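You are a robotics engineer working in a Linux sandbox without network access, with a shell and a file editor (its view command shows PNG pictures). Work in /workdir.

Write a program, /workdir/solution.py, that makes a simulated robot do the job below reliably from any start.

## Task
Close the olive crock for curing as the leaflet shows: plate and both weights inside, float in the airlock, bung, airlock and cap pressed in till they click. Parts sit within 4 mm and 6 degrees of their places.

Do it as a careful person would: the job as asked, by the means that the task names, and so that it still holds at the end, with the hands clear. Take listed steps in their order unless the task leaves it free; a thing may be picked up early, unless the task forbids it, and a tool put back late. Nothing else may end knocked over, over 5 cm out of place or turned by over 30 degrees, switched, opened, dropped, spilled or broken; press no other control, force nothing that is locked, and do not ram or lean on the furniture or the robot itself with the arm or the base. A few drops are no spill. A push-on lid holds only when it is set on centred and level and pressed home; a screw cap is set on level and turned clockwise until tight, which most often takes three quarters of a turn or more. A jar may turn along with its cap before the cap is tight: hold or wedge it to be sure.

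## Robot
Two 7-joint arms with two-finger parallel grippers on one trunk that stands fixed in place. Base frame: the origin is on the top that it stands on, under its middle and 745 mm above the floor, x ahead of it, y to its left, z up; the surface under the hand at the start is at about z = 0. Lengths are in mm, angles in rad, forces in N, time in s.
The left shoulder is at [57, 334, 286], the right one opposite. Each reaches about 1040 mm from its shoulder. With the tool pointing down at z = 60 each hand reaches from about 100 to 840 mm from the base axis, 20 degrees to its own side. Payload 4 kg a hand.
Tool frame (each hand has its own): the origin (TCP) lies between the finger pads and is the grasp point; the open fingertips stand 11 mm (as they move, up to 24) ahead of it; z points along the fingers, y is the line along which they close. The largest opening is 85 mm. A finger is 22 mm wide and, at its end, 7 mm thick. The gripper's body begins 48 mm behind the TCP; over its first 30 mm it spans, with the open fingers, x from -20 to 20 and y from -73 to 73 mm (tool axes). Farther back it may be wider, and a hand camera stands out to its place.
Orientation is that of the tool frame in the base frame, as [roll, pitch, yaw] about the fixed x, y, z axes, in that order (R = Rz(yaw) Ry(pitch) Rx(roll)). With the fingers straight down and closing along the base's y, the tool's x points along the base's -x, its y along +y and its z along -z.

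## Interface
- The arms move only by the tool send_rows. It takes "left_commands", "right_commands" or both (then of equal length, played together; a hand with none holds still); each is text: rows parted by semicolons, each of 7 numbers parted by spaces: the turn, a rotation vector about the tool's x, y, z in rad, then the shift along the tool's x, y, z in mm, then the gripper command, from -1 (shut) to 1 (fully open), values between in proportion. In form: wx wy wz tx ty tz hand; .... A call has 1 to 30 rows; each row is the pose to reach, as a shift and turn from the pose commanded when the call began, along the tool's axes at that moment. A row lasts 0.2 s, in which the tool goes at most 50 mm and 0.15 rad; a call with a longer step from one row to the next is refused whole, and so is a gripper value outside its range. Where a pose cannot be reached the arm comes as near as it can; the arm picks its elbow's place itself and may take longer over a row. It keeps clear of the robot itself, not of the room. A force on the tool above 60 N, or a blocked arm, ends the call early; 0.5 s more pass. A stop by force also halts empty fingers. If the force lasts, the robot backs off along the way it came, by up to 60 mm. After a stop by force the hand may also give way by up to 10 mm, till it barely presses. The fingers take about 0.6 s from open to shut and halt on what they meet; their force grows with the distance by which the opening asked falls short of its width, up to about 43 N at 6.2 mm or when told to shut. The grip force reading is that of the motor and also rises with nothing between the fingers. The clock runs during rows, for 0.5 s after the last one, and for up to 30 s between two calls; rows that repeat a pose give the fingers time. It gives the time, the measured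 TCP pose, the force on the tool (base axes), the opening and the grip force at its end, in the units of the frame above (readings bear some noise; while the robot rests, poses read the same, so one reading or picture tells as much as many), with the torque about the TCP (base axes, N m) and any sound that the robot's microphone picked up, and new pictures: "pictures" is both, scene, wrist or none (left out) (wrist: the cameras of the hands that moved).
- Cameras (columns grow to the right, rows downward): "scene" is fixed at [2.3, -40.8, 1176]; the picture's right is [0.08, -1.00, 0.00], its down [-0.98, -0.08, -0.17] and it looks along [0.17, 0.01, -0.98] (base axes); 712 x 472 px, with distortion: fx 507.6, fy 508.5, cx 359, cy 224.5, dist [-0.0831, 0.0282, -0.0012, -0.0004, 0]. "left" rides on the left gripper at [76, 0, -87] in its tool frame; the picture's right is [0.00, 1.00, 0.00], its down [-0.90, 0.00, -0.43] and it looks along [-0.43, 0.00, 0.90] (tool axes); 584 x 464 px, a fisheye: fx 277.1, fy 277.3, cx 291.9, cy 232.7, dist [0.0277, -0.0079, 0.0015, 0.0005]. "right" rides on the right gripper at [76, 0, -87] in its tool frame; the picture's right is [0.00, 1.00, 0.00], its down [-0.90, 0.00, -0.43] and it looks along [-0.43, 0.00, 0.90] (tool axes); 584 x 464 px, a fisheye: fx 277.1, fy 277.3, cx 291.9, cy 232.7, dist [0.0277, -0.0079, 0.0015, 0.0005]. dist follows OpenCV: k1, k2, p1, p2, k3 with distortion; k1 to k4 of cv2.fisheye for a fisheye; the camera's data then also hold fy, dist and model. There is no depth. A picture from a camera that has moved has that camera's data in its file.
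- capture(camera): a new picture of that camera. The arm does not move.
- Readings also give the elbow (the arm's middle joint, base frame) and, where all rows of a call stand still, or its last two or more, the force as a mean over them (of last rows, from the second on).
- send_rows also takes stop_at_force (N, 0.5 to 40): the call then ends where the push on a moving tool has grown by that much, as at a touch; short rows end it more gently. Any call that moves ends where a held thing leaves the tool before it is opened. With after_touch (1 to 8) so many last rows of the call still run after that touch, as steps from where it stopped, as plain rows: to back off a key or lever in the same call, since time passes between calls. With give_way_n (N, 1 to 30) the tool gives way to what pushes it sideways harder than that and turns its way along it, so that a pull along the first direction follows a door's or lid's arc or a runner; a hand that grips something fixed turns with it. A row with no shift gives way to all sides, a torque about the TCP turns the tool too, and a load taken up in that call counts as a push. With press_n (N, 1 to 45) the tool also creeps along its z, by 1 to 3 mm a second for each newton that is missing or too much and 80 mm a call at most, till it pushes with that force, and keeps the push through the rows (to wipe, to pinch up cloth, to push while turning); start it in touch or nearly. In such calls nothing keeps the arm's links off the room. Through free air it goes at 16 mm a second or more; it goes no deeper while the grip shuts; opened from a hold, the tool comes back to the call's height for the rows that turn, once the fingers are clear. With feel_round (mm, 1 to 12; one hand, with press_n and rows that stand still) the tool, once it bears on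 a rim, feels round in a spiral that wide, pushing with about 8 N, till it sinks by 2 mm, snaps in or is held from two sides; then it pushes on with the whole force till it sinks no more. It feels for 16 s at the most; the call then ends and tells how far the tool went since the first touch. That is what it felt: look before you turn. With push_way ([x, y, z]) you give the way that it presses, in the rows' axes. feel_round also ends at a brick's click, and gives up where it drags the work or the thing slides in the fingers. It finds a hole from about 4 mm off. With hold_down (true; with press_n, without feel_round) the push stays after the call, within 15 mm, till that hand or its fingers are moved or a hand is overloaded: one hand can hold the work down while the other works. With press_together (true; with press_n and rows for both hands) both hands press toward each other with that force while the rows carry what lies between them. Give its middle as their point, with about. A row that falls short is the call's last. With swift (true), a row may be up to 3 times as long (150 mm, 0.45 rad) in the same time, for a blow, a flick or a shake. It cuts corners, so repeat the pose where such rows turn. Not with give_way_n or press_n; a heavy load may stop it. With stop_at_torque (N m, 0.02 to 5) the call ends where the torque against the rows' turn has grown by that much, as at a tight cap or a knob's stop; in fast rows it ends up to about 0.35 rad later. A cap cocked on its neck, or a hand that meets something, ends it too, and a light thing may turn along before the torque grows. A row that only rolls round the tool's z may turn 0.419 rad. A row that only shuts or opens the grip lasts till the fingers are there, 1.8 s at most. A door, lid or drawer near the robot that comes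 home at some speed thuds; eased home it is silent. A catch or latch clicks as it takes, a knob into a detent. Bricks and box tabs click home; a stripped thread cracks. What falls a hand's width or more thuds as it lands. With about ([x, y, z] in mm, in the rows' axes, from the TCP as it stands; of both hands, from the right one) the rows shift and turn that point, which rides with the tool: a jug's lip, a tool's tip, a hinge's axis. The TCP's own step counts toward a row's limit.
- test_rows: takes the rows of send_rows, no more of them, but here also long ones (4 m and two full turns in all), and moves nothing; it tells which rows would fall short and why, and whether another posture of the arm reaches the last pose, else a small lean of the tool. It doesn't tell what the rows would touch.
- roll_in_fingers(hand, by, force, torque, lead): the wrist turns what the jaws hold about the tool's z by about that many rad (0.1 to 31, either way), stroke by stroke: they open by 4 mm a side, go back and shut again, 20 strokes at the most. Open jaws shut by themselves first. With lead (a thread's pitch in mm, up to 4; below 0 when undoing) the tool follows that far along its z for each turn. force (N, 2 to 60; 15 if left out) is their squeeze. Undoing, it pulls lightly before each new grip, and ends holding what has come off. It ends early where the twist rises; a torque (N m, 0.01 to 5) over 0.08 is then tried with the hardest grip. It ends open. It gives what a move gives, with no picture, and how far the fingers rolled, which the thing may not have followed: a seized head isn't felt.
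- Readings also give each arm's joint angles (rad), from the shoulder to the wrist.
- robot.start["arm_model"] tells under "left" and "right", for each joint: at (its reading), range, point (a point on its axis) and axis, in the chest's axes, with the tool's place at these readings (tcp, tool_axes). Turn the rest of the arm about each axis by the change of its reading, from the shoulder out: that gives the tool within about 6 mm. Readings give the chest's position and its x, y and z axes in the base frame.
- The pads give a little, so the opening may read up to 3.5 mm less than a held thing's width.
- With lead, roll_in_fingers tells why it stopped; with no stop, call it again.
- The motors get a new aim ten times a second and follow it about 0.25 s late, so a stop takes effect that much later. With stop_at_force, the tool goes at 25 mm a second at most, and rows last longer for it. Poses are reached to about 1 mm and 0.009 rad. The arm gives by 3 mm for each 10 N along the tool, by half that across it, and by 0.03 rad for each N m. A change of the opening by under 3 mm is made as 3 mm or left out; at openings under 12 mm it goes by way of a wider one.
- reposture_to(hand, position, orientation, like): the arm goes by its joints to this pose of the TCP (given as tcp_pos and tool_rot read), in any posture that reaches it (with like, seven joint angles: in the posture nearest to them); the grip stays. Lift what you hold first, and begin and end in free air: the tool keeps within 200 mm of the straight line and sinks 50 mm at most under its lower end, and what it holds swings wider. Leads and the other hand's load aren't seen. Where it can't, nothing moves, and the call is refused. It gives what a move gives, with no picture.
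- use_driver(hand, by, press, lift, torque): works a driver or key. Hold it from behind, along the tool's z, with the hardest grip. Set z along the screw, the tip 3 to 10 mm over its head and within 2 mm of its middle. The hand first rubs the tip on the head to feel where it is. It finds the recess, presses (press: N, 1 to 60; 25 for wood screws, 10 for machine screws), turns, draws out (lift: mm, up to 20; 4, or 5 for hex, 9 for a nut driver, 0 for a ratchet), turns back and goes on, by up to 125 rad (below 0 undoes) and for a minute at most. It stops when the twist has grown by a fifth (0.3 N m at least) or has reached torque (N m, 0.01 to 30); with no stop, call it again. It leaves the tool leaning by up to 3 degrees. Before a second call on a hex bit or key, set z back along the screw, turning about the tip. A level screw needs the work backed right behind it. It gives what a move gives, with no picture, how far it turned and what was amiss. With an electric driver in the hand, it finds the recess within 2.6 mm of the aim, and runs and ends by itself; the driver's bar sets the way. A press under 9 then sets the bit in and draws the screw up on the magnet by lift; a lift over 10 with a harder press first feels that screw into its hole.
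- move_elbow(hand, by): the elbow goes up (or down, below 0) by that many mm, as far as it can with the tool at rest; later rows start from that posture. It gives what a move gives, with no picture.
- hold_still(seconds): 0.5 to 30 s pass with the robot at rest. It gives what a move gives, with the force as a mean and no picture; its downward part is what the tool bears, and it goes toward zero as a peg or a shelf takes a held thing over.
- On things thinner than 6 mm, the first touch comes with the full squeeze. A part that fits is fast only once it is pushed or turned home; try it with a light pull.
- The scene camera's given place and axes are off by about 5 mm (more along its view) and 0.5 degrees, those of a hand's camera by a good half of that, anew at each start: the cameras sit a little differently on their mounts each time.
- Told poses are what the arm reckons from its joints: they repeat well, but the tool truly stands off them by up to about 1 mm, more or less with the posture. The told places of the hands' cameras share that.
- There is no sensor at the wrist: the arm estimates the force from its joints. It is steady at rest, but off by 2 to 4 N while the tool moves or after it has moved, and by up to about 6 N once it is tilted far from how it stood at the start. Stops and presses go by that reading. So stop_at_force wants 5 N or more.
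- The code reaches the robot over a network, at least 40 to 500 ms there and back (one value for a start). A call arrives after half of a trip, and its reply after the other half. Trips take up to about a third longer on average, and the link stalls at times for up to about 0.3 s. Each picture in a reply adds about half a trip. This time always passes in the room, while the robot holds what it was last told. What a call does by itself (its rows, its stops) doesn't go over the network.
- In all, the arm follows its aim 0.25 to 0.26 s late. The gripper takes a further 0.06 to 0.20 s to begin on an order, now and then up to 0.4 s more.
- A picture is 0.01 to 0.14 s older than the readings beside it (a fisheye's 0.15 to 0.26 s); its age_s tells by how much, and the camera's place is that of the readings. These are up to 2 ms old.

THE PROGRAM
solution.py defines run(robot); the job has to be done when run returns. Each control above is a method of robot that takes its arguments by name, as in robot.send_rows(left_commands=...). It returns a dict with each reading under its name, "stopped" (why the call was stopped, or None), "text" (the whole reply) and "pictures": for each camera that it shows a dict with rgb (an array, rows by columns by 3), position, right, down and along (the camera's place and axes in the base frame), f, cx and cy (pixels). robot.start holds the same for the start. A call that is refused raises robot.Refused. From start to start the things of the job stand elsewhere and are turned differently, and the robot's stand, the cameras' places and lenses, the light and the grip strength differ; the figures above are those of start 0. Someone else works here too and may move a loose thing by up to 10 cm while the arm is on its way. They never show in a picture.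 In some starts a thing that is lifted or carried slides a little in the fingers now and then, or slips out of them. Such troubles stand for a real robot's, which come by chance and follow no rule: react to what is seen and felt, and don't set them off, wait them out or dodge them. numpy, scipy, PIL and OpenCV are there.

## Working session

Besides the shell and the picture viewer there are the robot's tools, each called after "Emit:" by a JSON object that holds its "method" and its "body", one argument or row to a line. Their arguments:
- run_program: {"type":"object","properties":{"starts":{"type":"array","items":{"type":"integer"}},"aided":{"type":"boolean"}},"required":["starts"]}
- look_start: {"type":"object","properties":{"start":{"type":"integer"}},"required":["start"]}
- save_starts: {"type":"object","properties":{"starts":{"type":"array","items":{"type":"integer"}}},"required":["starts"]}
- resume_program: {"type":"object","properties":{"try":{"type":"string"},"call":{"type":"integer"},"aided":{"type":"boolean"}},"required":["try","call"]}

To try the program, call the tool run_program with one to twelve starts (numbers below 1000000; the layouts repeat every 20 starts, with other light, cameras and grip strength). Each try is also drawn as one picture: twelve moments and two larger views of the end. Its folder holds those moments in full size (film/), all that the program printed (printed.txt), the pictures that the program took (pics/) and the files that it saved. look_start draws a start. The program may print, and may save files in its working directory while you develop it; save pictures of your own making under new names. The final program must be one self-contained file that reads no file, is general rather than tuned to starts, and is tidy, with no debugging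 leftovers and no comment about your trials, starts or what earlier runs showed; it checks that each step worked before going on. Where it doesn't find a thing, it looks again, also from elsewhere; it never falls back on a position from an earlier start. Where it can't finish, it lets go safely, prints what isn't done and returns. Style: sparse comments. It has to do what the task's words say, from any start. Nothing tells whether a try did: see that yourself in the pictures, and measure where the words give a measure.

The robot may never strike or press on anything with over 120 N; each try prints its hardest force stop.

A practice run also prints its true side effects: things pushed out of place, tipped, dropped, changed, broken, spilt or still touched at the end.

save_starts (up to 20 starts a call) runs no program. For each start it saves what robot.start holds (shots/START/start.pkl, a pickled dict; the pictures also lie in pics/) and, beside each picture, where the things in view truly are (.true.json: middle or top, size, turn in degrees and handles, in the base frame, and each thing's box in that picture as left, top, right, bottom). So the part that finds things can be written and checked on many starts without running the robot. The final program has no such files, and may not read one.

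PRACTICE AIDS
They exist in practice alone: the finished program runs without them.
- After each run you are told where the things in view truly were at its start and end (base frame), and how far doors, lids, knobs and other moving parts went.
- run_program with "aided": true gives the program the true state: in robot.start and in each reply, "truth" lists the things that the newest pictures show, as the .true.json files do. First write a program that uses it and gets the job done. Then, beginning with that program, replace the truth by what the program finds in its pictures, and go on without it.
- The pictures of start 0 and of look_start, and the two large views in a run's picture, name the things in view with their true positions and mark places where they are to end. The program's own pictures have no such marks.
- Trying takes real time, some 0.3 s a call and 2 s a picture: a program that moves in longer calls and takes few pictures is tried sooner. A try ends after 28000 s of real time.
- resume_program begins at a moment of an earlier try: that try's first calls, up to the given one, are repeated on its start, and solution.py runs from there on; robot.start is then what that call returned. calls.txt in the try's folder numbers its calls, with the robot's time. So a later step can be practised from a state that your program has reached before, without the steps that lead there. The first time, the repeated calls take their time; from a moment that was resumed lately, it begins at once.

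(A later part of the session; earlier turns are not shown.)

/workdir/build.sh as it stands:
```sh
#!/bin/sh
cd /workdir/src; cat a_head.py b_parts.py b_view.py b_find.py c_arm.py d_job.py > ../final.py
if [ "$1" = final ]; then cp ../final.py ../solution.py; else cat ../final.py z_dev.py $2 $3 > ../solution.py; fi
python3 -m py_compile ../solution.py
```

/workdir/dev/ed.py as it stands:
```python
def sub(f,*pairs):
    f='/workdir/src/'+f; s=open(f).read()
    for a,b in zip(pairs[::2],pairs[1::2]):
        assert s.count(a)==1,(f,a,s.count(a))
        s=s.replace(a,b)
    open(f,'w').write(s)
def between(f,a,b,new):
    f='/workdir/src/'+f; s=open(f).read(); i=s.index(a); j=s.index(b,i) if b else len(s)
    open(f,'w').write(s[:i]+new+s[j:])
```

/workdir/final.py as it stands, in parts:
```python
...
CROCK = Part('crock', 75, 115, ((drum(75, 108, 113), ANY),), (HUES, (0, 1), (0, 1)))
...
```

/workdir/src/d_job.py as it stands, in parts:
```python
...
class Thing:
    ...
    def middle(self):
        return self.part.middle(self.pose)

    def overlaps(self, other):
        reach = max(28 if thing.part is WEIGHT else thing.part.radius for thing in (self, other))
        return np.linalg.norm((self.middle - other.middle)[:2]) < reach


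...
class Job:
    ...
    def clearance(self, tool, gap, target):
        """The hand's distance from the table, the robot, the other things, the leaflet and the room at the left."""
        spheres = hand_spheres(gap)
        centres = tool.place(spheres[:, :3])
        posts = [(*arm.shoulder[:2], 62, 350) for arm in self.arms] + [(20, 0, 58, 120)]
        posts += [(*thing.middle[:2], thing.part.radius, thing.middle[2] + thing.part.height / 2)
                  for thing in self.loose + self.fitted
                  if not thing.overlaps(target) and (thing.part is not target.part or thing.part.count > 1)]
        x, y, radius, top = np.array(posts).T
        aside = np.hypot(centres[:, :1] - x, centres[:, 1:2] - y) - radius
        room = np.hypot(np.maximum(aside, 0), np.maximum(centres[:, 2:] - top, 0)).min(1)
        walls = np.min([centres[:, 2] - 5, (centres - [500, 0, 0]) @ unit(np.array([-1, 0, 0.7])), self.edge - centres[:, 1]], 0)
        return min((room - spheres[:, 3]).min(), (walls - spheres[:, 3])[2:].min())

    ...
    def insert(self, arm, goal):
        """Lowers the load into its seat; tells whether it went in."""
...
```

Emit:
{"method": "run_program", "body": {
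  "starts": [58,59,60,61,62,63],
  "aided": true
}}

```text
start 58: the program ran to its end; ended at 293 s after 153 calls; force stops 0; side effects: none; picture: runs/022_start58/film.png
truly, at the start (base frame, mm): olive crock middle [411.0, 131.0, 58.0], turned -90.0 degrees; pressing plate middle [307.0, 559.0, 24.0], turned -65.0 degrees; half-moon weight middle [223.0, 398.0, 22.0], turned 141.0 degrees; half-moon weight middle [362.0, 410.0, 22.0], turned 85.0 degrees; crock lid middle [345.0, -153.0, 22.0], turned -90.0 degrees; airlock float middle [343.0, -303.0, 25.0], turned -90.0 degrees; rubber bung middle [153.0, -166.0, 14.0], turned 67.0 degrees; airlock body middle [440.0, -308.0, 38.0], turned -90.0 degrees; airlock cap middle [455.0, -220.0, 13.0], turned -90.0 degrees; airlock tray middle [355.0, -208.0, 11.0], turned -90.0 degrees; olive crock leaflet middle [605.0, 127.0, 133.0], turned -90.0 degrees
truly, at the end (base frame, mm): olive crock middle [411.0, 131.0, 58.0], turned -90.0 degrees; pressing plate middle [410.0, 132.0, 81.0], turned -119.0 degrees; half-moon weight middle [223.0, 398.0, 22.0], turned 141.0 degrees; half-moon weight middle [379.0, 148.0, 83.0], turned 61.0 degrees; crock lid middle [345.0, -153.0, 22.0], turned -90.0 degrees; airlock float middle [343.0, -303.0, 25.0], turned -90.0 degrees; rubber bung middle [153.0, -166.0, 14.0], turned 67.0 degrees; airlock body middle [440.0, -308.0, 38.0], turned -90.0 degrees; airlock cap middle [455.0, -220.0, 13.0], turned -90.0 degrees; balcony door left sash middle [289.0, 741.0, 362.0], slid to 0.0 (shut 0.0, open 600.0); weights tray middle [321.0, 486.0, 6.0], turned -95.0 degrees; airlock tray middle [355.0, -208.0, 11.0], turned -90.0 degrees
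truly, parts that move: balcony door left sash slides from 0 (shut) to 600 (open) mm: 0 at the start, 0 to 0 on the way, 0 at the end
left arm was stopped: stopped in row 4 (left hand): the held thing left the tool; the commanded pose is now the measured one
the weight is out of reach
the weight is out of reach
the weight is out of reach
the weight is out of reach
the weight is out of reach
the weight is out of reach
the weight is out of reach
the weight is out of reach
the weight is out of reach
the weight is out of reach
the weight is out of reach
the weight is out of reach
Not fitted: weight, lid, bung, airlock, float, cap

start 59: the program ran to its end; ended at 351 s after 170 calls; force stops 0; side effects: none; picture: runs/022_start59/film.png
truly, at the start (base frame, mm): olive crock middle [394.0, 156.0, 58.0], turned -13.0 degrees; pressing plate middle [309.0, 547.0, 24.0], turned -57.0 degrees; half-moon weight middle [274.0, 402.0, 22.0], turned -88.0 degrees; half-moon weight middle [382.0, 406.0, 22.0], turned 93.0 degrees; crock lid middle [345.0, -153.0, 22.0], turned -90.0 degrees; airlock float middle [343.0, -303.0, 25.0], turned -90.0 degrees; rubber bung middle [87.0, -161.0, 14.0], turned -140.0 degrees; airlock body middle [440.0, -308.0, 38.0], turned -90.0 degrees; airlock cap middle [455.0, -220.0, 13.0], turned -90.0 degrees; airlock tray middle [355.0, -208.0, 11.0], turned -90.0 degrees; olive crock leaflet middle [605.0, 127.0, 133.0], turned -90.0 degrees
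truly, at the end (base frame, mm): olive crock middle [394.0, 156.0, 58.0], turned -13.0 degrees; pressing plate middle [394.0, 156.0, 81.0], turned -118.0 degrees; half-moon weight middle [274.0, 403.0, 22.0], turned -87.0 degrees; half-moon weight middle [364.0, 171.0, 83.0], turned 63.0 degrees; crock lid middle [345.0, -153.0, 22.0], turned -90.0 degrees; airlock float middle [343.0, -303.0, 25.0], turned -90.0 degrees; rubber bung middle [87.0, -161.0, 14.0], turned -140.0 degrees; airlock body middle [440.0, -308.0, 38.0], turned -90.0 degrees; airlock cap middle [455.0, -220.0, 13.0], turned -90.0 degrees; balcony door left sash middle [289.0, 741.0, 362.0], slid to 0.0 (shut 0.0, open 600.0); weights tray middle [332.0, 476.0, 6.0], turned -87.0 degrees; airlock tray middle [355.0, -208.0, 11.0], turned -90.0 degrees
truly, parts that move: balcony door left sash slides from 0 (shut) to 600 (open) mm: 0 at the start, 0 to 0 on the way, 0 at the end
left arm was stopped: stopped in row 4 (left hand): the held thing left the tool; the commanded pose is now the measured one
the weight is out of reach
the weight is out of reach
the weight is out of reach
the weight is out of reach
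the weight is out of reach
the weight is out of reach
the weight is out of reach
the weight is out of reach
the weight is out of reach
the weight is out of reach
the weight is out of reach
the weight is out of reach
Not fitted: weight, lid, bung, airlock, float, cap

start 60: the program ran to its end; ended at 256 s after 138 calls; force stops 0; side effects: none; picture: runs/022_start60/film.png
truly, at the start (base frame, mm): olive crock middle [397.0, 109.0, 58.0], turned 21.0 degrees; pressing plate middle [321.0, 521.0, 24.0], turned -57.0 degrees; half-moon weight middle [255.0, 353.0, 22.0], turned 36.0 degrees; half-moon weight middle [394.0, 380.0, 22.0], turned 93.0 degrees; crock lid middle [344.0, -156.0, 22.0], turned -90.0 degrees; airlock float middle [341.0, -306.0, 25.0], turned -90.0 degrees; rubber bung middle [104.0, -129.0, 14.0], turned -127.0 degrees; airlock body middle [437.0, -311.0, 38.0], turned -90.0 degrees; airlock cap middle [453.0, -223.0, 13.0], turned -90.0 degrees; olive crock leaflet middle [605.0, 127.0, 133.0], turned -90.0 degrees; airlock tray middle [353.0, -211.0, 11.0], turned -90.0 degrees
truly, at the end (base frame, mm): olive crock middle [397.0, 109.0, 58.0], turned 21.0 degrees; pressing plate middle [397.0, 109.0, 81.0], turned -123.0 degrees; half-moon weight middle [255.0, 353.0, 22.0], turned 36.0 degrees; half-moon weight middle [368.0, 128.0, 83.0], turned 57.0 degrees; crock lid middle [344.0, -156.0, 22.0], turned -90.0 degrees; airlock float middle [341.0, -306.0, 25.0], turned -90.0 degrees; rubber bung middle [104.0, -129.0, 14.0], turned -127.0 degrees; airlock body middle [437.0, -311.0, 38.0], turned -90.0 degrees; airlock cap middle [453.0, -223.0, 13.0], turned -90.0 degrees; balcony door left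 sash middle [289.0, 741.0, 362.0], slid to 0.0 (shut 0.0, open 600.0); weights tray middle [344.0, 450.0, 6.0], turned -87.0 degrees; airlock tray middle [353.0, -211.0, 11.0], turned -90.0 degrees
truly, parts that move: balcony door left sash slides from 0 (shut) to 600 (open) mm: 0 at the start, 0 to 0 on the way, 0 at the end
the weight is out of reach
the weight is out of reach
the weight is out of reach
the weight is out of reach
the weight is out of reach
the weight is out of reach
the weight is out of reach
the weight is out of reach
the weight is out of reach
the weight is out of reach
the weight is out of reach
the weight is out of reach
Not fitted: weight, lid, bung, airlock, float, cap

start 61: the program ran to its end; ended at 271 s after 141 calls; force stops 0; side effects: none; picture: runs/022_start61/film.png
truly, at the start (base frame, mm): olive crock middle [375.0, 149.0, 58.0], turned 5.0 degrees; pressing plate middle [303.0, 569.0, 24.0], turned -60.0 degrees; half-moon weight middle [262.0, 425.0, 22.0], turned -90.0 degrees; half-moon weight middle [370.0, 426.0, 22.0], turned 90.0 degrees; crock lid middle [345.0, -153.0, 22.0], turned -90.0 degrees; airlock float middle [343.0, -303.0, 25.0], turned -90.0 degrees; rubber bung middle [115.0, -251.0, 14.0], turned 36.0 degrees; airlock body middle [440.0, -308.0, 38.0], turned -90.0 degrees; airlock cap middle [455.0, -220.0, 13.0], turned -90.0 degrees; airlock tray middle [355.0, -208.0, 11.0], turned -90.0 degrees; olive crock leaflet middle [605.0, 127.0, 133.0], turned -90.0 degrees
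truly, at the end (base frame, mm): olive crock middle [375.0, 149.0, 58.0], turned 5.0 degrees; pressing plate middle [374.0, 149.0, 81.0], turned -120.0 degrees; half-moon weight middle [262.0, 425.0, 22.0], turned -90.0 degrees; half-moon weight middle [344.0, 167.0, 83.0], turned 60.0 degrees; crock lid middle [345.0, -153.0, 22.0], turned -90.0 degrees; airlock float middle [343.0, -303.0, 25.0], turned -90.0 degrees; rubber bung middle [115.0, -251.0, 14.0], turned 36.0 degrees; airlock body middle [440.0, -308.0, 38.0], turned -90.0 degrees; airlock cap middle [455.0, -220.0, 13.0], turned -90.0 degrees; balcony door left sash middle [289.0, 741.0, 362.0], slid to 0.0 (shut 0.0, open 600.0); weights tray middle [323.0, 497.0, 6.0], turned -90.0 degrees; airlock tray middle [355.0, -208.0, 11.0], turned -90.0 degrees
truly, parts that move: balcony door left sash slides from 0 (shut) to 600 (open) mm: 0 at the start, 0 to 0 on the way, 0 at the end
the weight is out of reach
the weight is out of reach
the weight is out of reach
the weight is out of reach
the weight is out of reach
the weight is out of reach
the weight is out of reach
the weight is out of reach
the weight is out of reach
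the weight is out of reach
the weight is out of reach
the weight is out of reach
Not fitted: weight, lid, bung, airlock, float, cap

start 62: the program ran to its end; ended at 281 s after 140 calls; force stops 0; side effects: none; picture: runs/022_start62/film.png
truly, at the start (base frame, mm): olive crock middle [384.0, -27.0, 58.0], turned -96.0 degrees; pressing plate middle [328.0, 342.0, 24.0], turned -63.0 degrees; half-moon weight middle [283.0, 174.0, 22.0], turned -129.0 degrees; half-moon weight middle [386.0, 194.0, 22.0], turned 87.0 degrees; crock lid middle [345.0, -353.0, 22.0], turned -90.0 degrees; airlock float middle [343.0, -503.0, 25.0], turned -90.0 degrees; rubber bung middle [198.0, -483.0, 14.0], turned -32.0 degrees; airlock body middle [440.0, -508.0, 38.0], turned -90.0 degrees; airlock cap middle [455.0, -420.0, 13.0], turned -90.0 degrees; olive crock leaflet middle [605.0, -73.0, 133.0], turned -90.0 degrees; airlock tray middle [355.0, -408.0, 11.0], turned -90.0 degrees
truly, at the end (base frame, mm): olive crock middle [384.0, -27.0, 58.0], turned -96.0 degrees; pressing plate middle [384.0, -28.0, 81.0], turned -138.0 degrees; half-moon weight middle [406.0, -54.0, 83.0], turned -139.0 degrees; half-moon weight middle [386.0, 194.0, 22.0], turned 87.0 degrees; crock lid middle [345.0, -353.0, 22.0], turned -90.0 degrees; airlock float middle [343.0, -503.0, 25.0], turned -90.0 degrees; rubber bung middle [198.0, -483.0, 14.0], turned -32.0 degrees; airlock body middle [440.0, -508.0, 38.0], turned -90.0 degrees; airlock cap middle [455.0, -420.0, 13.0], turned -90.0 degrees; balcony door left sash middle [289.0, 541.0, 362.0], slid to 0.0 (shut 0.0, open 600.0); weights tray middle [344.0, 269.0, 6.0], turned -93.0 degrees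; airlock tray middle [355.0, -408.0, 11.0], turned -90.0 degrees
truly, parts that move: balcony door left sash slides from 0 (shut) to 600 (open) mm: 0 at the start, 0 to 0 on the way, 0 at the end
the weight is out of reach
the weight is out of reach
the weight is out of reach
the weight is out of reach
the weight is out of reach
the weight is out of reach
the weight is out of reach
the weight is out of reach
the weight is out of reach
the weight is out of reach
the weight is out of reach
the weight is out of reach
Not fitted: weight, lid, bung, airlock, float, cap

start 63: the program ran to its end; ended at 288 s after 157 calls; force stops 0; side effects: none; picture: runs/022_start63/film.png
truly, at the start (base frame, mm): olive crock middle [409.0, 94.0, 58.0], turned -92.0 degrees; pressing plate middle [323.0, 530.0, 24.0], turned -57.0 degrees; half-moon weight middle [288.0, 384.0, 22.0], turned -87.0 degrees; half-moon weight middle [396.0, 390.0, 22.0], turned 93.0 degrees; crock lid middle [345.0, -153.0, 22.0], turned -90.0 degrees; airlock float middle [343.0, -303.0, 25.0], turned -90.0 degrees; rubber bung middle [95.0, -83.0, 14.0], turned -72.0 degrees; airlock body middle [440.0, -308.0, 38.0], turned -90.0 degrees; airlock cap middle [455.0, -220.0, 13.0], turned -90.0 degrees; olive crock leaflet middle [610.0, 114.0, 133.0], turned -89.0 degrees; airlock tray middle [355.0, -208.0, 11.0], turned -90.0 degrees; weights tray middle [346.0, 459.0, 6.0], turned -87.0 degrees
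truly, at the end (base frame, mm): olive crock middle [409.0, 94.0, 58.0], turned -92.0 degrees; pressing plate middle [410.0, 93.0, 81.0], turned -124.0 degrees; half-moon weight middle [288.0, 384.0, 22.0], turned -87.0 degrees; half-moon weight middle [381.0, 112.0, 83.0], turned 56.0 degrees; crock lid middle [345.0, -153.0, 22.0], turned -90.0 degrees; airlock float middle [343.0, -303.0, 25.0], turned -90.0 degrees; rubber bung middle [95.0, -83.0, 14.0], turned -72.0 degrees; airlock body middle [440.0, -308.0, 38.0], turned -90.0 degrees; airlock cap middle [455.0, -220.0, 13.0], turned -90.0 degrees; balcony door left sash middle [289.0, 741.0, 362.0], slid to 0.0 (shut 0.0, open 600.0); weights tray middle [346.0, 459.0, 6.0], turned -87.0 degrees; airlock tray middle [355.0, -208.0, 11.0], turned -90.0 degrees
truly, parts that move: balcony door left sash slides from 0 (shut) to 600 (open) mm: 0 at the start, 0 to 0 on the way, 0 at the end
left arm was stopped: stopped in row 4 (left hand): the held thing left the tool; the commanded pose is now the measured one
the weight is out of reach
the weight is out of reach
the weight is out of reach
the weight is out of reach
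the weight is out of reach
the weight is out of reach
the weight is out of reach
the weight is out of reach
the weight is out of reach
the weight is out of reach
the weight is out of reach
the weight is out of reach
Not fitted: weight, lid, bung, airlock, float, cap
```

```bash
cd /workdir; for s in 58 59 63; do grep -B6 -A12 "held thing left" runs/022_start$s/out.txt | cut -c1-170 | head -24; echo; done
```

```text
   find #7 plate t0 r25: 0.92 [307.4, 559.5, 5.3] err=[0.4, 0.5, 0.3] yaw=-0.8
    73.2 left {'stop_at_force': 10} p=[307.3, 559.7, 79.7] F=[1.9, 1.7, 1.6] gap=28.1 
   find #8 plate t0 r12: 0.89 [307.0, 560.0, 4.0] err=[-0.0, 1.0, -1.0] yaw=0.1
    76.6 left {'stop_at_force': 10} p=[306.7, 559.8, 44.5] F=[1.1, 0.8, 0.7] gap=28.1 
   find #9 plate t0 r12: 0.87 [307.3, 559.5, 4.6] err=[0.3, 0.5, -0.4] yaw=0.5
   held [0.3, -0.0, 39.6] gap 5.9 from [307.2, 559.7, 4.4] err=[0.2, 0.7, -0.6] yaw=0.4
    82.9 left  p=[306.2, 559.6, 183.9] F=[1.1, 0.0, -0.3] gap=0.0 ['stopped in row 4 (left hand): the held thing left the tool; the commanded pose is now the measured one
the left arm was stopped: stopped in row 4 (left hand): the held thing left the tool; the commanded pose is now the measured one
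   find #10 plate t0 r380: 0.78 [308.3, 558.0, 4.2] err=[2.3, -1.0, -0.8] yaw=-4.1; 0.46 [400.9, 412.5, 4.7] err=[94.9, -146.5, -0.3] yaw=-26.3
  92.1 PLAN plate at [308.0, 558.0, 4.0] tilt 0 lean 0 relay False twist 4.35 room 58
   find #11 plate t0 r25: 0.91 [305.6, 558.9, 4.3] err=[-0.4, -0.1, -0.7] yaw=-0.7
   106.0 left {'stop_at_force': 10} p=[305.8, 559.1, 79.0] F=[1.2, 1.1, 0.4] gap=28.1 
   find #12 plate t0 r12: 0.91 [306.1, 559.3, 4.2] err=[0.1, 0.3, -0.8] yaw=-0.4
   109.4 left {'stop_at_force': 10} p=[306.1, 559.2, 43.9] F=[2.5, 0.2, 0.8] gap=28.1 
   find #13 plate t0 r12: 0.92 [306.1, 559.1, 4.4] err=[0.1, 0.1, -0.6] yaw=-0.0
   held [-0.2, -0.0, 40.4] gap 5.9 from [306.1, 559.2, 4.3] err=[0.1, 0.2, -0.7] yaw=-0.1
   track #14 [-0.2, 0.3, 40.4] foot-seat 83.3 gap 5.9 err=[-0.4, -0.1, -0.3] yaw=-0.4
   find #14 crock t0 r20: 0.55 [410.8, 130.4, 0.0] err=[-0.2, -0.6, 0.0]
   track #15 [-0.2, 0.3, 40.4] foot-seat 61.4 gap 5.9 err=[-0.7, -0.7, -1.0] yaw=0.2
   133.1 left {'stop_at_force': 7} p=[410.2, 131.5, 101.9] F=[1.2, 1.4, 1.8] gap=5.9 ["stopped in row 15 (left hand): the force on the tool changed by as much as was aske

 117.3 PLAN weight at [387.0, 407.0, 7.0] tilt 0 lean 0 relay False twist 4.52 room 20
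   find #13 weight t0 r25: 0.93 [384.8, 407.4, 6.6] err=[0.2, 1.3, 1.6] yaw=-0.4
   129.1 left {'stop_at_force': 10} p=[384.6, 407.5, 84.1] F=[-0.1, -0.4, 0.9] gap=24.8 
   find #14 weight t0 r12: 0.81 [384.7, 407.0, 5.6] err=[0.1, 0.9, 0.6] yaw=-0.4
   133.3 left {'stop_at_force': 10} p=[384.4, 406.4, 48.7] F=[-0.4, -0.6, 0.3] gap=24.8 
   find #15 weight t0 r12: 0.83 [384.7, 406.5, 4.7] err=[0.1, 0.4, -0.3] yaw=-0.7
   139.6 left  p=[384.1, 406.6, 77.9] F=[-0.2, -0.7, -0.3] gap=0.0 ['stopped in row 4 (left hand): the held thing left the tool; the commanded pose is now the measured on
the left arm was stopped: stopped in row 4 (left hand): the held thing left the tool; the commanded pose is now the measured one
 143.0 PLAN weight at [273.0, 404.0, 4.0] tilt 0 lean -8 relay False twist 4.24 room 68
   find #16 weight t0 r25: 0.93 [271.1, 402.0, 5.6] err=[-0.3, 0.1, 0.6] yaw=0.5
   152.2 left {'stop_at_force': 10} p=[271.0, 404.1, 85.3] F=[-0.4, -1.2, 1.6] gap=25.9 
   find #17 weight t0 r12: 0.86 [271.4, 401.5, 5.0] err=[-0.0, -0.4, 0.0] yaw=0.6
   156.4 left {'stop_at_force': 10} p=[271.1, 403.3, 49.1] F=[0.1, 0.5, 0.3] gap=25.9 
   find #18 weight t0 r12: 0.85 [271.2, 401.1, 4.9] err=[-0.2, -0.8, -0.1] yaw=0.6
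   161.3 left  p=[271.5, 403.9, 79.5] F=[-0.8, -1.0, -0.6] gap=0.0 ['stopped in row 4 (left hand): the held thing left the tool; the commanded pose is now the measured on
the left arm was stopped: stopped in row 4 (left hand): the held thing left the tool; the commanded pose is now the measured one
   find #19 weight t0 r380: 0.90 [385.9, 406.9, 5.3] err=[0.3, -0.1, 0.3] yaw=-0.6; 0.90 [271.5, 401.2, 6.3] err=[0.1, -1.7, 1.3] yaw=0.0; 0.55 [448.5, 143.9, 4.8] err=[6
 171.4 PLAN weight at [386.0, 407.0, 5.0] tilt 0 lean 0 relay False twist 4.51 room 18
   find #20 weight t0 r25: 0.92 [385.9, 407.9, 6.1] err=[0.3, 0.8, 1.1] yaw=-0.5
   189.3 left {'stop_at_force': 10} p=[386.0, 407.4, 83.8] F=[-0.7, -0.7, 0.4] gap=25.9 
   find #21 weight t0 r12: 0.82 [386.2, 407.1, 5.2] err=[0.6, 0.0, 0.2] yaw=-0.5
   193.6 left {'stop_at_force': 10} p=[386.2, 407.5, 48.4] F=[-0.3, 0.5, 2.2] gap=25.9 
   find #22 weight t0 r12: 0.83 [386.0, 406.8, 4.9] err=[0.4, -0.2, -0.1] yaw=-0.4
   held [0.1, -0.0, 43.0] gap 12.1 from [386.1, 406.9, 5.0] err=[0.5, -0.2, -0.0] yaw=-0.3

  60.0 PLAN plate at [323.0, 530.0, 5.0] tilt 0 lean 0 relay False twist 4.64 room 58
   find #7 plate t0 r25: 0.90 [323.0, 530.2, 5.2] err=[0.0, 0.2, 0.2] yaw=-0.7
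    72.3 left {'stop_at_force': 10} p=[323.0, 531.3, 79.5] F=[0.0, 1.4, 1.6] gap=28.5 
   find #8 plate t0 r12: 0.84 [323.1, 530.2, 4.1] err=[0.1, 0.2, -0.9] yaw=-1.7
    75.6 left {'stop_at_force': 10} p=[322.9, 530.3, 44.9] F=[-0.9, 0.9, 1.8] gap=28.5 
   find #9 plate t0 r12: 0.82 [322.9, 530.1, 4.4] err=[-0.1, 0.1, -0.6] yaw=-1.0
    81.7 left  p=[323.4, 530.1, 74.4] F=[1.0, 0.7, 1.7] gap=0.0 ['stopped in row 4 (left hand): the held thing left the tool; the commanded pose is now the measured one']
the left arm was stopped: stopped in row 4 (left hand): the held thing left the tool; the commanded pose is now the measured one
   find #10 plate t0 r380: 0.86 [324.2, 531.0, 4.0] err=[1.2, 1.0, -1.0] yaw=-3.4; 0.46 [255.3, 389.2, 3.5] err=[-67.7, -140.8, -1.5] yaw=-34.2
  91.9 PLAN plate at [324.0, 531.0, 4.0] tilt 0 lean 0 relay False twist 4.54 room 56
   find #11 plate t0 r25: 0.88 [323.0, 529.8, 5.0] err=[0.0, -0.2, 0.0] yaw=-0.6
   106.1 left {'stop_at_force': 10} p=[323.1, 530.3, 80.2] F=[-0.8, 1.1, 0.6] gap=28.1 
   find #12 plate t0 r12: 0.83 [323.2, 530.1, 4.9] err=[0.2, 0.1, -0.1] yaw=-0.4
   109.4 left {'stop_at_force': 10} p=[322.9, 529.5, 44.3] F=[-0.6, 3.1, -0.1] gap=28.1 
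   find #13 plate t0 r12: 0.82 [322.9, 529.9, 4.7] err=[-0.1, -0.1, -0.3] yaw=-0.2
   held [0.5, 0.0, 39.9] gap 5.9 from [323.1, 530.0, 4.8] err=[0.1, -0.0, -0.2] yaw=-0.1
   track #14 [0.5, 0.1, 45.8] foot-seat 77.4 gap 5.9 err=[-0.1, -0.7, -0.5] yaw=0.0
   find #14 crock t0 r20: 0.55 [409.3, 93.1, 0.0] err=[0.3, -0.9, 0.0]
   track #15 [0.6, 0.1, 45.9] foot-seat 61.7 gap 5.9 err=[0.5, -0.1, -0.3] yaw=-0.5
   133.1 left {'stop_at_force': 7} p=[409.1, 92.3, 107.7] F=[-1.1, 1.2, 1.6] gap=5.9 ["stopped in row 15 (left hand): the force on the tool changed by as much as was aske
```

```bash
cd /workdir; python3 - <<'E'
import sys; sys.path.insert(0,'dev')
from ed import *
f='d_job.py'
sub(f,"""        posts += [(*thing.middle[:2], thing.part.radius, thing.middle[2] + thing.part.height / 2)
                  for thing in self.loose + self.fitted
                  if not thing.overlaps(target) and (thing.part is not target.part or thing.part.count > 1)]
""","""        posts += [(*thing.middle[:2], thing.part.radius, thing.middle[2] + thing.part.height / 2) for thing in self.loose
                  if not thing.overlaps(target) and (thing.part is not target.part or thing.part.count > 1)]
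        if not self.fitted[0].overlaps(target):
            posts.append((*self.fitted[0].middle[:2], CROCK.radius, self.top))
""")
E
./build.sh
```

```text
(no output)
```

Emit:
{"method": "run_program", "body": {
  "starts": [58,59,60,61,62,63],
  "aided": true
}}

```text
start 58: the program ran to its end; ended at 466 s after 228 calls; force stops 0; side effects: none; picture: runs/023_start58/film.png
truly, at the start (base frame, mm): olive crock middle [411.0, 131.0, 58.0], turned -90.0 degrees; pressing plate middle [307.0, 559.0, 24.0], turned -65.0 degrees; half-moon weight middle [223.0, 398.0, 22.0], turned 141.0 degrees; half-moon weight middle [362.0, 410.0, 22.0], turned 85.0 degrees; crock lid middle [345.0, -153.0, 22.0], turned -90.0 degrees; airlock float middle [343.0, -303.0, 25.0], turned -90.0 degrees; rubber bung middle [153.0, -166.0, 14.0], turned 67.0 degrees; airlock body middle [440.0, -308.0, 38.0], turned -90.0 degrees; airlock cap middle [455.0, -220.0, 13.0], turned -90.0 degrees; airlock tray middle [355.0, -208.0, 11.0], turned -90.0 degrees; olive crock leaflet middle [605.0, 127.0, 133.0], turned -90.0 degrees
truly, at the end (base frame, mm): olive crock middle [411.0, 131.0, 58.0], turned -90.0 degrees; pressing plate middle [386.0, 85.0, 134.0], turned -120.0 degrees; half-moon weight middle [223.0, 398.0, 22.0], turned 141.0 degrees; half-moon weight middle [362.0, 410.0, 22.0], turned 85.0 degrees; crock lid middle [345.0, -153.0, 22.0], turned -90.0 degrees; airlock float middle [343.0, -303.0, 25.0], turned -90.0 degrees; rubber bung middle [153.0, -166.0, 14.0], turned 67.0 degrees; airlock body middle [440.0, -308.0, 38.0], turned -90.0 degrees; airlock cap middle [455.0, -220.0, 13.0], turned -90.0 degrees; balcony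 door left sash middle [289.0, 741.0, 362.0], slid to 0.0 (shut 0.0, open 600.0); weights tray middle [321.0, 486.0, 6.0], turned -95.0 degrees; airlock tray middle [355.0, -208.0, 11.0], turned -90.0 degrees
truly, parts that move: balcony door left sash slides from 0 (shut) to 600 (open) mm: 0 at the start, 0 to 0 on the way, 0 at the end
 left arm was stopped: stopped in row 5 (left hand): the held thing left the tool; the commanded pose is now the measured one
the plate is not to be seen
the plate is not to be seen
the plate is not to be seen
the plate is not to be seen
the plate is not to be seen
the plate is not to be seen
the plate is not to be seen
the plate is not to be seen
the plate is not to be seen
the plate is not to be seen
the plate is not to be seen
Not fitted: plate, weight, weight, lid, bung, airlock, float, cap

start 59: the program ran to its end; ended at 633 s after 366 calls; force stops 0; side effects: none; picture: runs/023_start59/film.png
truly, at the start (base frame, mm): olive crock middle [394.0, 156.0, 58.0], turned -13.0 degrees; pressing plate middle [309.0, 547.0, 24.0], turned -57.0 degrees; half-moon weight middle [274.0, 402.0, 22.0], turned -88.0 degrees; half-moon weight middle [382.0, 406.0, 22.0], turned 93.0 degrees; crock lid middle [345.0, -153.0, 22.0], turned -90.0 degrees; airlock float middle [343.0, -303.0, 25.0], turned -90.0 degrees; rubber bung middle [87.0, -161.0, 14.0], turned -140.0 degrees; airlock body middle [440.0, -308.0, 38.0], turned -90.0 degrees; airlock cap middle [455.0, -220.0, 13.0], turned -90.0 degrees; airlock tray middle [355.0, -208.0, 11.0], turned -90.0 degrees; olive crock leaflet middle [605.0, 127.0, 133.0], turned -90.0 degrees
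truly, at the end (base frame, mm): olive crock middle [394.0, 156.0, 58.0], turned -13.0 degrees; pressing plate middle [393.0, 154.0, 81.0], turned -118.0 degrees; half-moon weight middle [424.0, 138.0, 83.0], turned -118.0 degrees; half-moon weight middle [362.0, 170.0, 83.0], turned 62.0 degrees; crock lid middle [393.0, 154.0, 125.0], turned -58.0 degrees; airlock float middle [395.0, 153.0, 180.0], turned -38.0 degrees; rubber bung middle [393.0, 154.0, 144.0], turned -158.0 degrees; airlock body middle [393.0, 154.0, 174.0], turned -35.0 degrees; airlock cap middle [393.0, 154.0, 204.0], turned -51.0 degrees; balcony door left sash middle [289.0, 741.0, 362.0], slid to 0.0 (shut 0.0, open 600.0); weights tray middle [332.0, 476.0, 6.0], turned -87.0 degrees; airlock tray middle [355.0, -208.0, 11.0], turned -90.0 degrees
truly, parts that move: balcony door left sash slides from 0 (shut) to 600 (open) mm: 0 at the start, 0 to 0 on the way, 0 at the end
the crock has moved
the crock has moved
the crock has moved

start 60: the program ran to its end; ended at 480 s after 335 calls; force stops 0; side effects: none; picture: runs/023_start60/film.png
truly, at the start (base frame, mm): olive crock middle [397.0, 109.0, 58.0], turned 21.0 degrees; pressing plate middle [321.0, 521.0, 24.0], turned -57.0 degrees; half-moon weight middle [255.0, 353.0, 22.0], turned 36.0 degrees; half-moon weight middle [394.0, 380.0, 22.0], turned 93.0 degrees; crock lid middle [344.0, -156.0, 22.0], turned -90.0 degrees; airlock float middle [341.0, -306.0, 25.0], turned -90.0 degrees; rubber bung middle [104.0, -129.0, 14.0], turned -127.0 degrees; airlock body middle [437.0, -311.0, 38.0], turned -90.0 degrees; airlock cap middle [453.0, -223.0, 13.0], turned -90.0 degrees; olive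 crock leaflet middle [605.0, 127.0, 133.0], turned -90.0 degrees; airlock tray middle [353.0, -211.0, 11.0], turned -90.0 degrees
truly, at the end (base frame, mm): olive crock middle [397.0, 109.0, 58.0], turned 21.0 degrees; pressing plate middle [397.0, 110.0, 81.0], turned -123.0 degrees; half-moon weight middle [427.0, 91.0, 83.0], turned -123.0 degrees; half-moon weight middle [369.0, 129.0, 83.0], turned 57.0 degrees; crock lid middle [399.0, 111.0, 125.0], turned -68.0 degrees; airlock float middle [400.0, 109.0, 180.0], turned -46.0 degrees; rubber bung middle [399.0, 111.0, 144.0], turned -145.0 degrees; airlock body middle [399.0, 111.0, 174.0], turned -38.0 degrees; airlock cap middle [399.0, 111.0, 204.0], turned -53.0 degrees; balcony door left sash middle [289.0, 741.0, 362.0], slid to 0.0 (shut 0.0, open 600.0); weights tray middle [344.0, 450.0, 6.0], turned -87.0 degrees; airlock tray middle [353.0, -211.0, 11.0], turned -90.0 degrees
truly, parts that move: balcony door left sash slides from 0 (shut) to 600 (open) mm: 0 at the start, 0 to 0 on the way, 0 at the end

start 61: the program ran to its end; ended at 506 s after 342 calls; force stops 0; side effects: none; picture: runs/023_start61/film.png
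truly, at the start (base frame, mm): olive crock middle [375.0, 149.0, 58.0], turned 5.0 degrees; pressing plate middle [303.0, 569.0, 24.0], turned -60.0 degrees; half-moon weight middle [262.0, 425.0, 22.0], turned -90.0 degrees; half-moon weight middle [370.0, 426.0, 22.0], turned 90.0 degrees; crock lid middle [345.0, -153.0, 22.0], turned -90.0 degrees; airlock float middle [343.0, -303.0, 25.0], turned -90.0 degrees; rubber bung middle [115.0, -251.0, 14.0], turned 36.0 degrees; airlock body middle [440.0, -308.0, 38.0], turned -90.0 degrees; airlock cap middle [455.0, -220.0, 13.0], turned -90.0 degrees; airlock tray middle [355.0, -208.0, 11.0], turned -90.0 degrees; olive crock leaflet middle [605.0, 127.0, 133.0], turned -90.0 degrees
truly, at the end (base frame, mm): olive crock middle [375.0, 149.0, 58.0], turned 5.0 degrees; pressing plate middle [375.0, 149.0, 81.0], turned -120.0 degrees; half-moon weight middle [404.0, 131.0, 83.0], turned -120.0 degrees; half-moon weight middle [345.0, 166.0, 83.0], turned 60.0 degrees; crock lid middle [376.0, 151.0, 125.0], turned -62.0 degrees; airlock float middle [375.0, 151.0, 180.0], turned -41.0 degrees; rubber bung middle [376.0, 151.0, 144.0], turned 87.0 degrees; airlock body middle [376.0, 151.0, 174.0], turned -25.0 degrees; airlock cap middle [376.0, 151.0, 204.0], turned -51.0 degrees; balcony door left sash middle [289.0, 741.0, 362.0], slid to 0.0 (shut 0.0, open 600.0); weights tray middle [323.0, 497.0, 6.0], turned -90.0 degrees; airlock tray middle [355.0, -208.0, 11.0], turned -90.0 degrees
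truly, parts that move: balcony door left sash slides from 0 (shut) to 600 (open) mm: 0 at the start, 0 to 0 on the way, 0 at the end

start 62: the program ran to its end; ended at 583 s after 360 calls; force stops 0; side effects: none; picture: runs/023_start62/film.png
truly, at the start (base frame, mm): olive crock middle [384.0, -27.0, 58.0], turned -96.0 degrees; pressing plate middle [328.0, 342.0, 24.0], turned -63.0 degrees; half-moon weight middle [283.0, 174.0, 22.0], turned -129.0 degrees; half-moon weight middle [386.0, 194.0, 22.0], turned 87.0 degrees; crock lid middle [345.0, -353.0, 22.0], turned -90.0 degrees; airlock float middle [343.0, -503.0, 25.0], turned -90.0 degrees; rubber bung middle [198.0, -483.0, 14.0], turned -32.0 degrees; airlock body middle [440.0, -508.0, 38.0], turned -90.0 degrees; airlock cap middle [455.0, -420.0, 13.0], turned -90.0 degrees; olive crock leaflet middle [605.0, -73.0, 133.0], turned -90.0 degrees; airlock tray middle [355.0, -408.0, 11.0], turned -90.0 degrees
truly, at the end (base frame, mm): olive crock middle [384.0, -27.0, 58.0], turned -96.0 degrees; pressing plate middle [385.0, -27.0, 81.0], turned -138.0 degrees; half-moon weight middle [407.0, -53.0, 83.0], turned -138.0 degrees; half-moon weight middle [362.0, 0.0, 83.0], turned 42.0 degrees; crock lid middle [385.0, -29.0, 125.0], turned -40.0 degrees; airlock float middle [384.0, -29.0, 180.0], turned -10.0 degrees; rubber bung middle [385.0, -29.0, 144.0], turned 65.0 degrees; airlock body middle [385.0, -29.0, 174.0], turned -10.0 degrees; airlock cap middle [385.0, -29.0, 204.0], turned -32.0 degrees; balcony door left sash middle [289.0, 541.0, 362.0], slid to 0.0 (shut 0.0, open 600.0); weights tray middle [344.0, 269.0, 6.0], turned -93.0 degrees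; airlock tray middle [355.0, -408.0, 11.0], turned -90.0 degrees
truly, parts that move: balcony door left sash slides from 0 (shut) to 600 (open) mm: 0 at the start, 0 to 0 on the way, 0 at the end
the left arm was stopped: stopped in row 4 (left hand): the held thing left the tool; the commanded pose is now the measured one

start 63: the program ran to its end; ended at 508 s after 352 calls; force stops 0; side effects: none; picture: runs/023_start63/film.png
truly, at the start (base frame, mm): olive crock middle [409.0, 94.0, 58.0], turned -92.0 degrees; pressing plate middle [323.0, 530.0, 24.0], turned -57.0 degrees; half-moon weight middle [288.0, 384.0, 22.0], turned -87.0 degrees; half-moon weight middle [396.0, 390.0, 22.0], turned 93.0 degrees; crock lid middle [345.0, -153.0, 22.0], turned -90.0 degrees; airlock float middle [343.0, -303.0, 25.0], turned -90.0 degrees; rubber bung middle [95.0, -83.0, 14.0], turned -72.0 degrees; airlock body middle [440.0, -308.0, 38.0], turned -90.0 degrees; airlock cap middle [455.0, -220.0, 13.0], turned -90.0 degrees; olive crock leaflet middle [610.0, 114.0, 133.0], turned -89.0 degrees; airlock tray middle [355.0, -208.0, 11.0], turned -90.0 degrees; weights tray middle [346.0, 459.0, 6.0], turned -87.0 degrees
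truly, at the end (base frame, mm): olive crock middle [409.0, 94.0, 58.0], turned -92.0 degrees; pressing plate middle [409.0, 94.0, 81.0], turned -124.0 degrees; half-moon weight middle [438.0, 75.0, 83.0], turned -125.0 degrees; half-moon weight middle [381.0, 112.0, 83.0], turned 56.0 degrees; crock lid middle [411.0, 96.0, 125.0], turned -70.0 degrees; airlock float middle [411.0, 96.0, 180.0], turned -48.0 degrees; rubber bung middle [411.0, 96.0, 144.0], turned -94.0 degrees; airlock body middle [411.0, 96.0, 174.0], turned -39.0 degrees; airlock cap middle [411.0, 96.0, 204.0], turned -56.0 degrees; balcony door left sash middle [289.0, 741.0, 362.0], slid to 0.0 (shut 0.0, open 600.0); weights tray middle [346.0, 459.0, 6.0], turned -87.0 degrees; airlock tray middle [355.0, -208.0, 11.0], turned -90.0 degrees
truly, parts that move: balcony door left sash slides from 0 (shut) to 600 (open) mm: 0 at the start, 0 to 0 on the way, 0 at the end
the right arm was stopped: stopped in row 4 (right hand): the held thing left the tool; the commanded pose is now the measured one
```

```bash
cd /workdir; grep -B6 -A6 "held thing left" runs/023_start58/out.txt | cut -c1-170 | head -24; echo; grep -B5 -A1 "crock has moved" runs/023_start59/out.txt | cut -c1-170; for s in 60 63; do grep "press_n\|'stop_at_force': 6\|DONE\|inserted" runs/023_start$s/out.txt | cut -c1-110; done
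```

```text
   find #8 plate t0 r12: 0.90 [306.9, 559.3, 4.4] err=[-0.1, 0.3, -0.6] yaw=-0.2
    76.2 left {'stop_at_force': 10} p=[307.9, 558.9, 44.7] F=[0.4, 0.9, 1.5] gap=28.1 
   find #9 plate t0 r12: 0.92 [307.5, 559.4, 4.4] err=[0.5, 0.4, -0.6] yaw=0.4
   held [-0.0, 0.0, 40.2] gap 5.9 from [307.3, 559.4, 4.3] err=[0.3, 0.4, -0.7] yaw=0.4
   track #10 [-0.1, 0.6, 53.4] foot-seat 69.6 gap 5.9 err=[-0.1, -0.4, -0.2] yaw=-0.5
   find #10 crock t0 r20: 0.54 [410.7, 130.5, 0.0] err=[-0.3, -0.5, 0.0]
    91.8 left  p=[406.0, 123.1, 185.6] F=[3.3, 0.2, 1.0] gap=0.0 ['stopped in row 5 (left hand): the held thing left the tool; the commanded pose is now the measured one'
the left arm was stopped: stopped in row 5 (left hand): the held thing left the tool; the commanded pose is now the measured one
   find #11 plate t0 r380: 0.49 [400.6, 413.4, 4.2] err=[14.6, 328.4, -110.8] yaw=44.5
   find #12 plate t0 r380: 0.53 [394.3, 410.0, 4.2] err=[8.3, 325.0, -110.8] yaw=19.0; 0.46 [238.5, 428.9, 3.4] err=[-147.5, 343.9, -111.6] yaw=74.4
   find #13 plate t0 r380: 0.54 [397.9, 408.3, 5.7] err=[11.9, 323.3, -109.3] yaw=1.2; 0.47 [242.3, 426.6, 3.2] err=[-143.7, 341.6, -111.8] yaw=-84.4
   find #14 plate t0 r380: 0.50 [397.3, 416.6, 4.9] err=[11.3, 331.6, -110.1] yaw=20.3; 0.47 [570.6, 212.7, 4.3] err=[184.6, 127.7, -110.7] yaw=60.0; 0.46 [569.3, 47.1, 5
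   find #15 plate t0 r380: 0.53 [396.5, 409.0, 5.6] err=[10.5, 324.0, -109.4] yaw=27.8; 0.46 [240.9, 428.3, 4.3] err=[-145.1, 343.3, -110.7] yaw=80.8
the plate is not to be seen

    84.6 left {'stop_at_force': 10} p=[308.4, 547.8, 44.5] F=[-0.2, 0.3, 1.0] gap=28.1 
   find #9 plate t0 r12: 0.84 [308.9, 547.3, 4.1] err=[-0.1, 0.3, -0.9] yaw=-0.6
   held [-0.7, -0.0, 39.8] gap 5.9 from [308.8, 547.4, 4.1] err=[-0.2, 0.4, -0.9] yaw=-0.7
   track #10 [-0.6, 0.2, 39.5] foot-seat 84.6 gap 5.9 err=[0.7, -0.7, -0.5] yaw=0.3
   find #11 crock t0 r25: 0.63 [397.5, 150.6, 0.0] err=[3.5, -5.4, 0.0]
the crock has moved
   track #12 [-0.6, 0.2, 39.5] foot-seat 83.4 gap 5.9 err=[-0.2, -0.6, -0.5] yaw=0.2
   find #12 crock t0 r20: 0.46 [393.8, 155.6, 0.0] err=[-0.2, -0.4, 0.0]
   find #13 crock t0 r25: 0.51 [398.4, 135.9, 0.0] err=[4.4, -20.1, 0.0]
the crock has moved
   track #14 [-0.5, 0.2, 46.3] foot-seat 76.5 gap 5.9 err=[0.1, -0.8, -0.6] yaw=-0.1
   find #14 crock t0 r20: 0.51 [393.8, 155.6, 0.0] err=[-0.2, -0.4, 0.0]
   find #15 crock t0 r25: 0.53 [392.4, 154.4, 0.0] err=[-1.6, -1.6, 0.0]
the crock has moved
   track #16 [-0.5, 0.2, 46.3] foot-seat 83.1 gap 5.9 err=[0.5, -0.6, -0.8] yaw=0.4
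   inserted True off [-0.2, 0.1, -0.0] foot-seat -0.0
 102.0 DONE plate off [0.5, 0.7, 0.0]
   inserted True off [0.1, -0.3, 1.0] foot-seat 1.0
 139.4 DONE weight off [0.4, -0.2, 0.0]
   inserted True off [0.0, -0.2, 1.0] foot-seat 1.0
 183.1 DONE weight off [-0.3, -0.2, 0.0]
   inserted True off [0.5, 0.1, -0.5] foot-seat -0.5
 256.1 DONE lid off [0.7, -0.6, 0.0]
   295.1 right {'press_n': 10, 'feel_round': 3} p=[396.5, 107.9, 167.5] F=[0.0, -1.4, 1.4] gap=29.2 ['the righ
   inserted True off [-1.6, 0.0, 0.4] foot-seat 0.4
   303.4 right {'stop_at_force': 6} p=[397.1, 107.9, 182.2] F=[0.4, -2.2, 0.8] gap=6.0 ["stopped in row 4 (rig
   305.5 right {'press_n': 15} p=[397.0, 107.8, 182.0] F=[-2.1, -5.7, 14.4] gap=6.0 
   307.6 right {'press_n': 25} p=[397.0, 107.9, 181.9] F=[-4.5, -8.8, 25.2] gap=6.0 
   309.8 right {'press_n': 35} p=[397.6, 108.9, 181.1] F=[-6.0, -10.4, 35.3] gap=6.0 ['heard: snap']
 320.1 DONE bung off [1.6, 2.7, 0.0]
   inserted True off [0.3, -0.2, 1.8] foot-seat 1.8
   359.6 right {'stop_at_force': 6} p=[398.1, 110.2, 230.2] F=[-0.4, -1.5, 1.2] gap=23.5 ["stopped in row 4 (r
   361.8 right {'press_n': 15} p=[398.6, 110.5, 229.8] F=[-1.7, -3.3, 14.5] gap=24.5 
   363.9 right {'press_n': 25} p=[398.6, 111.1, 228.6] F=[-3.2, -4.5, 24.7] gap=24.5 ['heard: snap']
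 369.3 DONE airlock off [0.7, -0.6, 0.0]
   inserted True off [0.1, -1.0, 22.7] foot-seat 22.7
 415.1 DONE float off [-0.0, -1.4, 0.0]
   inserted True off [-0.0, 0.2, -0.2] foot-seat -0.2
   458.4 right {'stop_at_force': 6} p=[398.5, 110.5, 236.8] F=[-1.4, -1.2, 0.6] gap=14.0 ["stopped in row 4 (r
   460.6 right {'press_n': 15} p=[398.9, 110.7, 236.5] F=[-2.8, -3.4, 14.3] gap=14.0 
   462.8 right {'press_n': 25} p=[399.0, 110.7, 235.2] F=[-5.1, -7.6, 26.2] gap=14.8 ['heard: snap']
 468.1 DONE cap off [-0.5, -0.0, 0.0]
   inserted True off [0.6, 0.1, -0.3] foot-seat -0.3
 102.0 DONE plate off [0.6, -0.1, 0.0]
   inserted True off [-0.1, -0.4, 0.8] foot-seat 0.8
 136.6 DONE weight off [0.2, -0.9, 0.0]
   inserted True off [0.0, 0.4, 1.1] foot-seat 1.1
 174.7 DONE weight off [-0.2, 0.6, 0.0]
   inserted True off [0.1, -0.1, -1.1] foot-seat -1.1
 273.6 DONE lid off [1.1, 0.3, 0.0]
   309.0 right {'press_n': 10, 'feel_round': 3} p=[410.1, 92.8, 167.0] F=[-1.0, -1.2, 3.2] gap=30.0 ['the righ
   inserted True off [-0.0, -0.1, -0.4] foot-seat -0.4
   317.6 right {'stop_at_force': 6} p=[410.1, 92.7, 182.1] F=[-0.3, -1.5, 2.4] gap=5.5 ["stopped in row 4 (rig
   319.8 right {'press_n': 15} p=[410.3, 92.9, 181.9] F=[-2.6, -3.4, 14.4] gap=5.9 
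   322.0 right {'press_n': 25} p=[410.3, 93.0, 181.8] F=[-5.1, -6.1, 25.5] gap=5.9 
   324.1 right {'press_n': 35} p=[410.2, 93.2, 180.7] F=[-8.2, -9.5, 34.9] gap=6.7 ['heard: snap']
 329.6 DONE bung off [0.7, 0.4, 0.0]
   inserted True off [0.5, 0.4, 1.4] foot-seat 1.4
   377.5 right {'stop_at_force': 6} p=[410.1, 92.8, 229.8] F=[0.4, -1.6, 3.1] gap=23.7 ["stopped in row 4 (rig
   379.7 right {'press_n': 15} p=[410.4, 93.1, 229.6] F=[-0.5, -2.6, 14.4] gap=24.1 
   381.8 right {'press_n': 25} p=[410.6, 93.2, 229.4] F=[-1.9, -4.9, 24.7] gap=24.4 
   384.0 right {'press_n': 35} p=[410.6, 93.6, 229.1] F=[-3.6, -7.1, 35.4] gap=24.8 
   386.1 right {'press_n': 45} p=[410.9, 94.2, 228.4] F=[-4.5, -7.5, 45.3] gap=22.9 ['heard: snap']
 391.6 DONE airlock off [1.2, 2.1, 0.0]
   inserted True off [0.3, -0.8, 22.0] foot-seat 22.0
 438.3 DONE float off [-0.3, 0.7, 0.0]
   inserted True off [0.5, 0.4, -0.2] foot-seat -0.2
   486.2 right {'stop_at_force': 6} p=[410.9, 94.8, 236.4] F=[0.4, -0.5, 3.2] gap=14.1 ["stopped in row 4 (rig
   488.4 right {'press_n': 15} p=[411.1, 95.0, 236.0] F=[-1.1, -2.0, 15.2] gap=14.1 
   490.6 right {'press_n': 25} p=[411.1, 94.3, 235.0] F=[-2.3, -5.4, 24.7] gap=14.4 ['heard: snap']
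 495.9 DONE cap off [-0.6, -0.0, 0.0]
```

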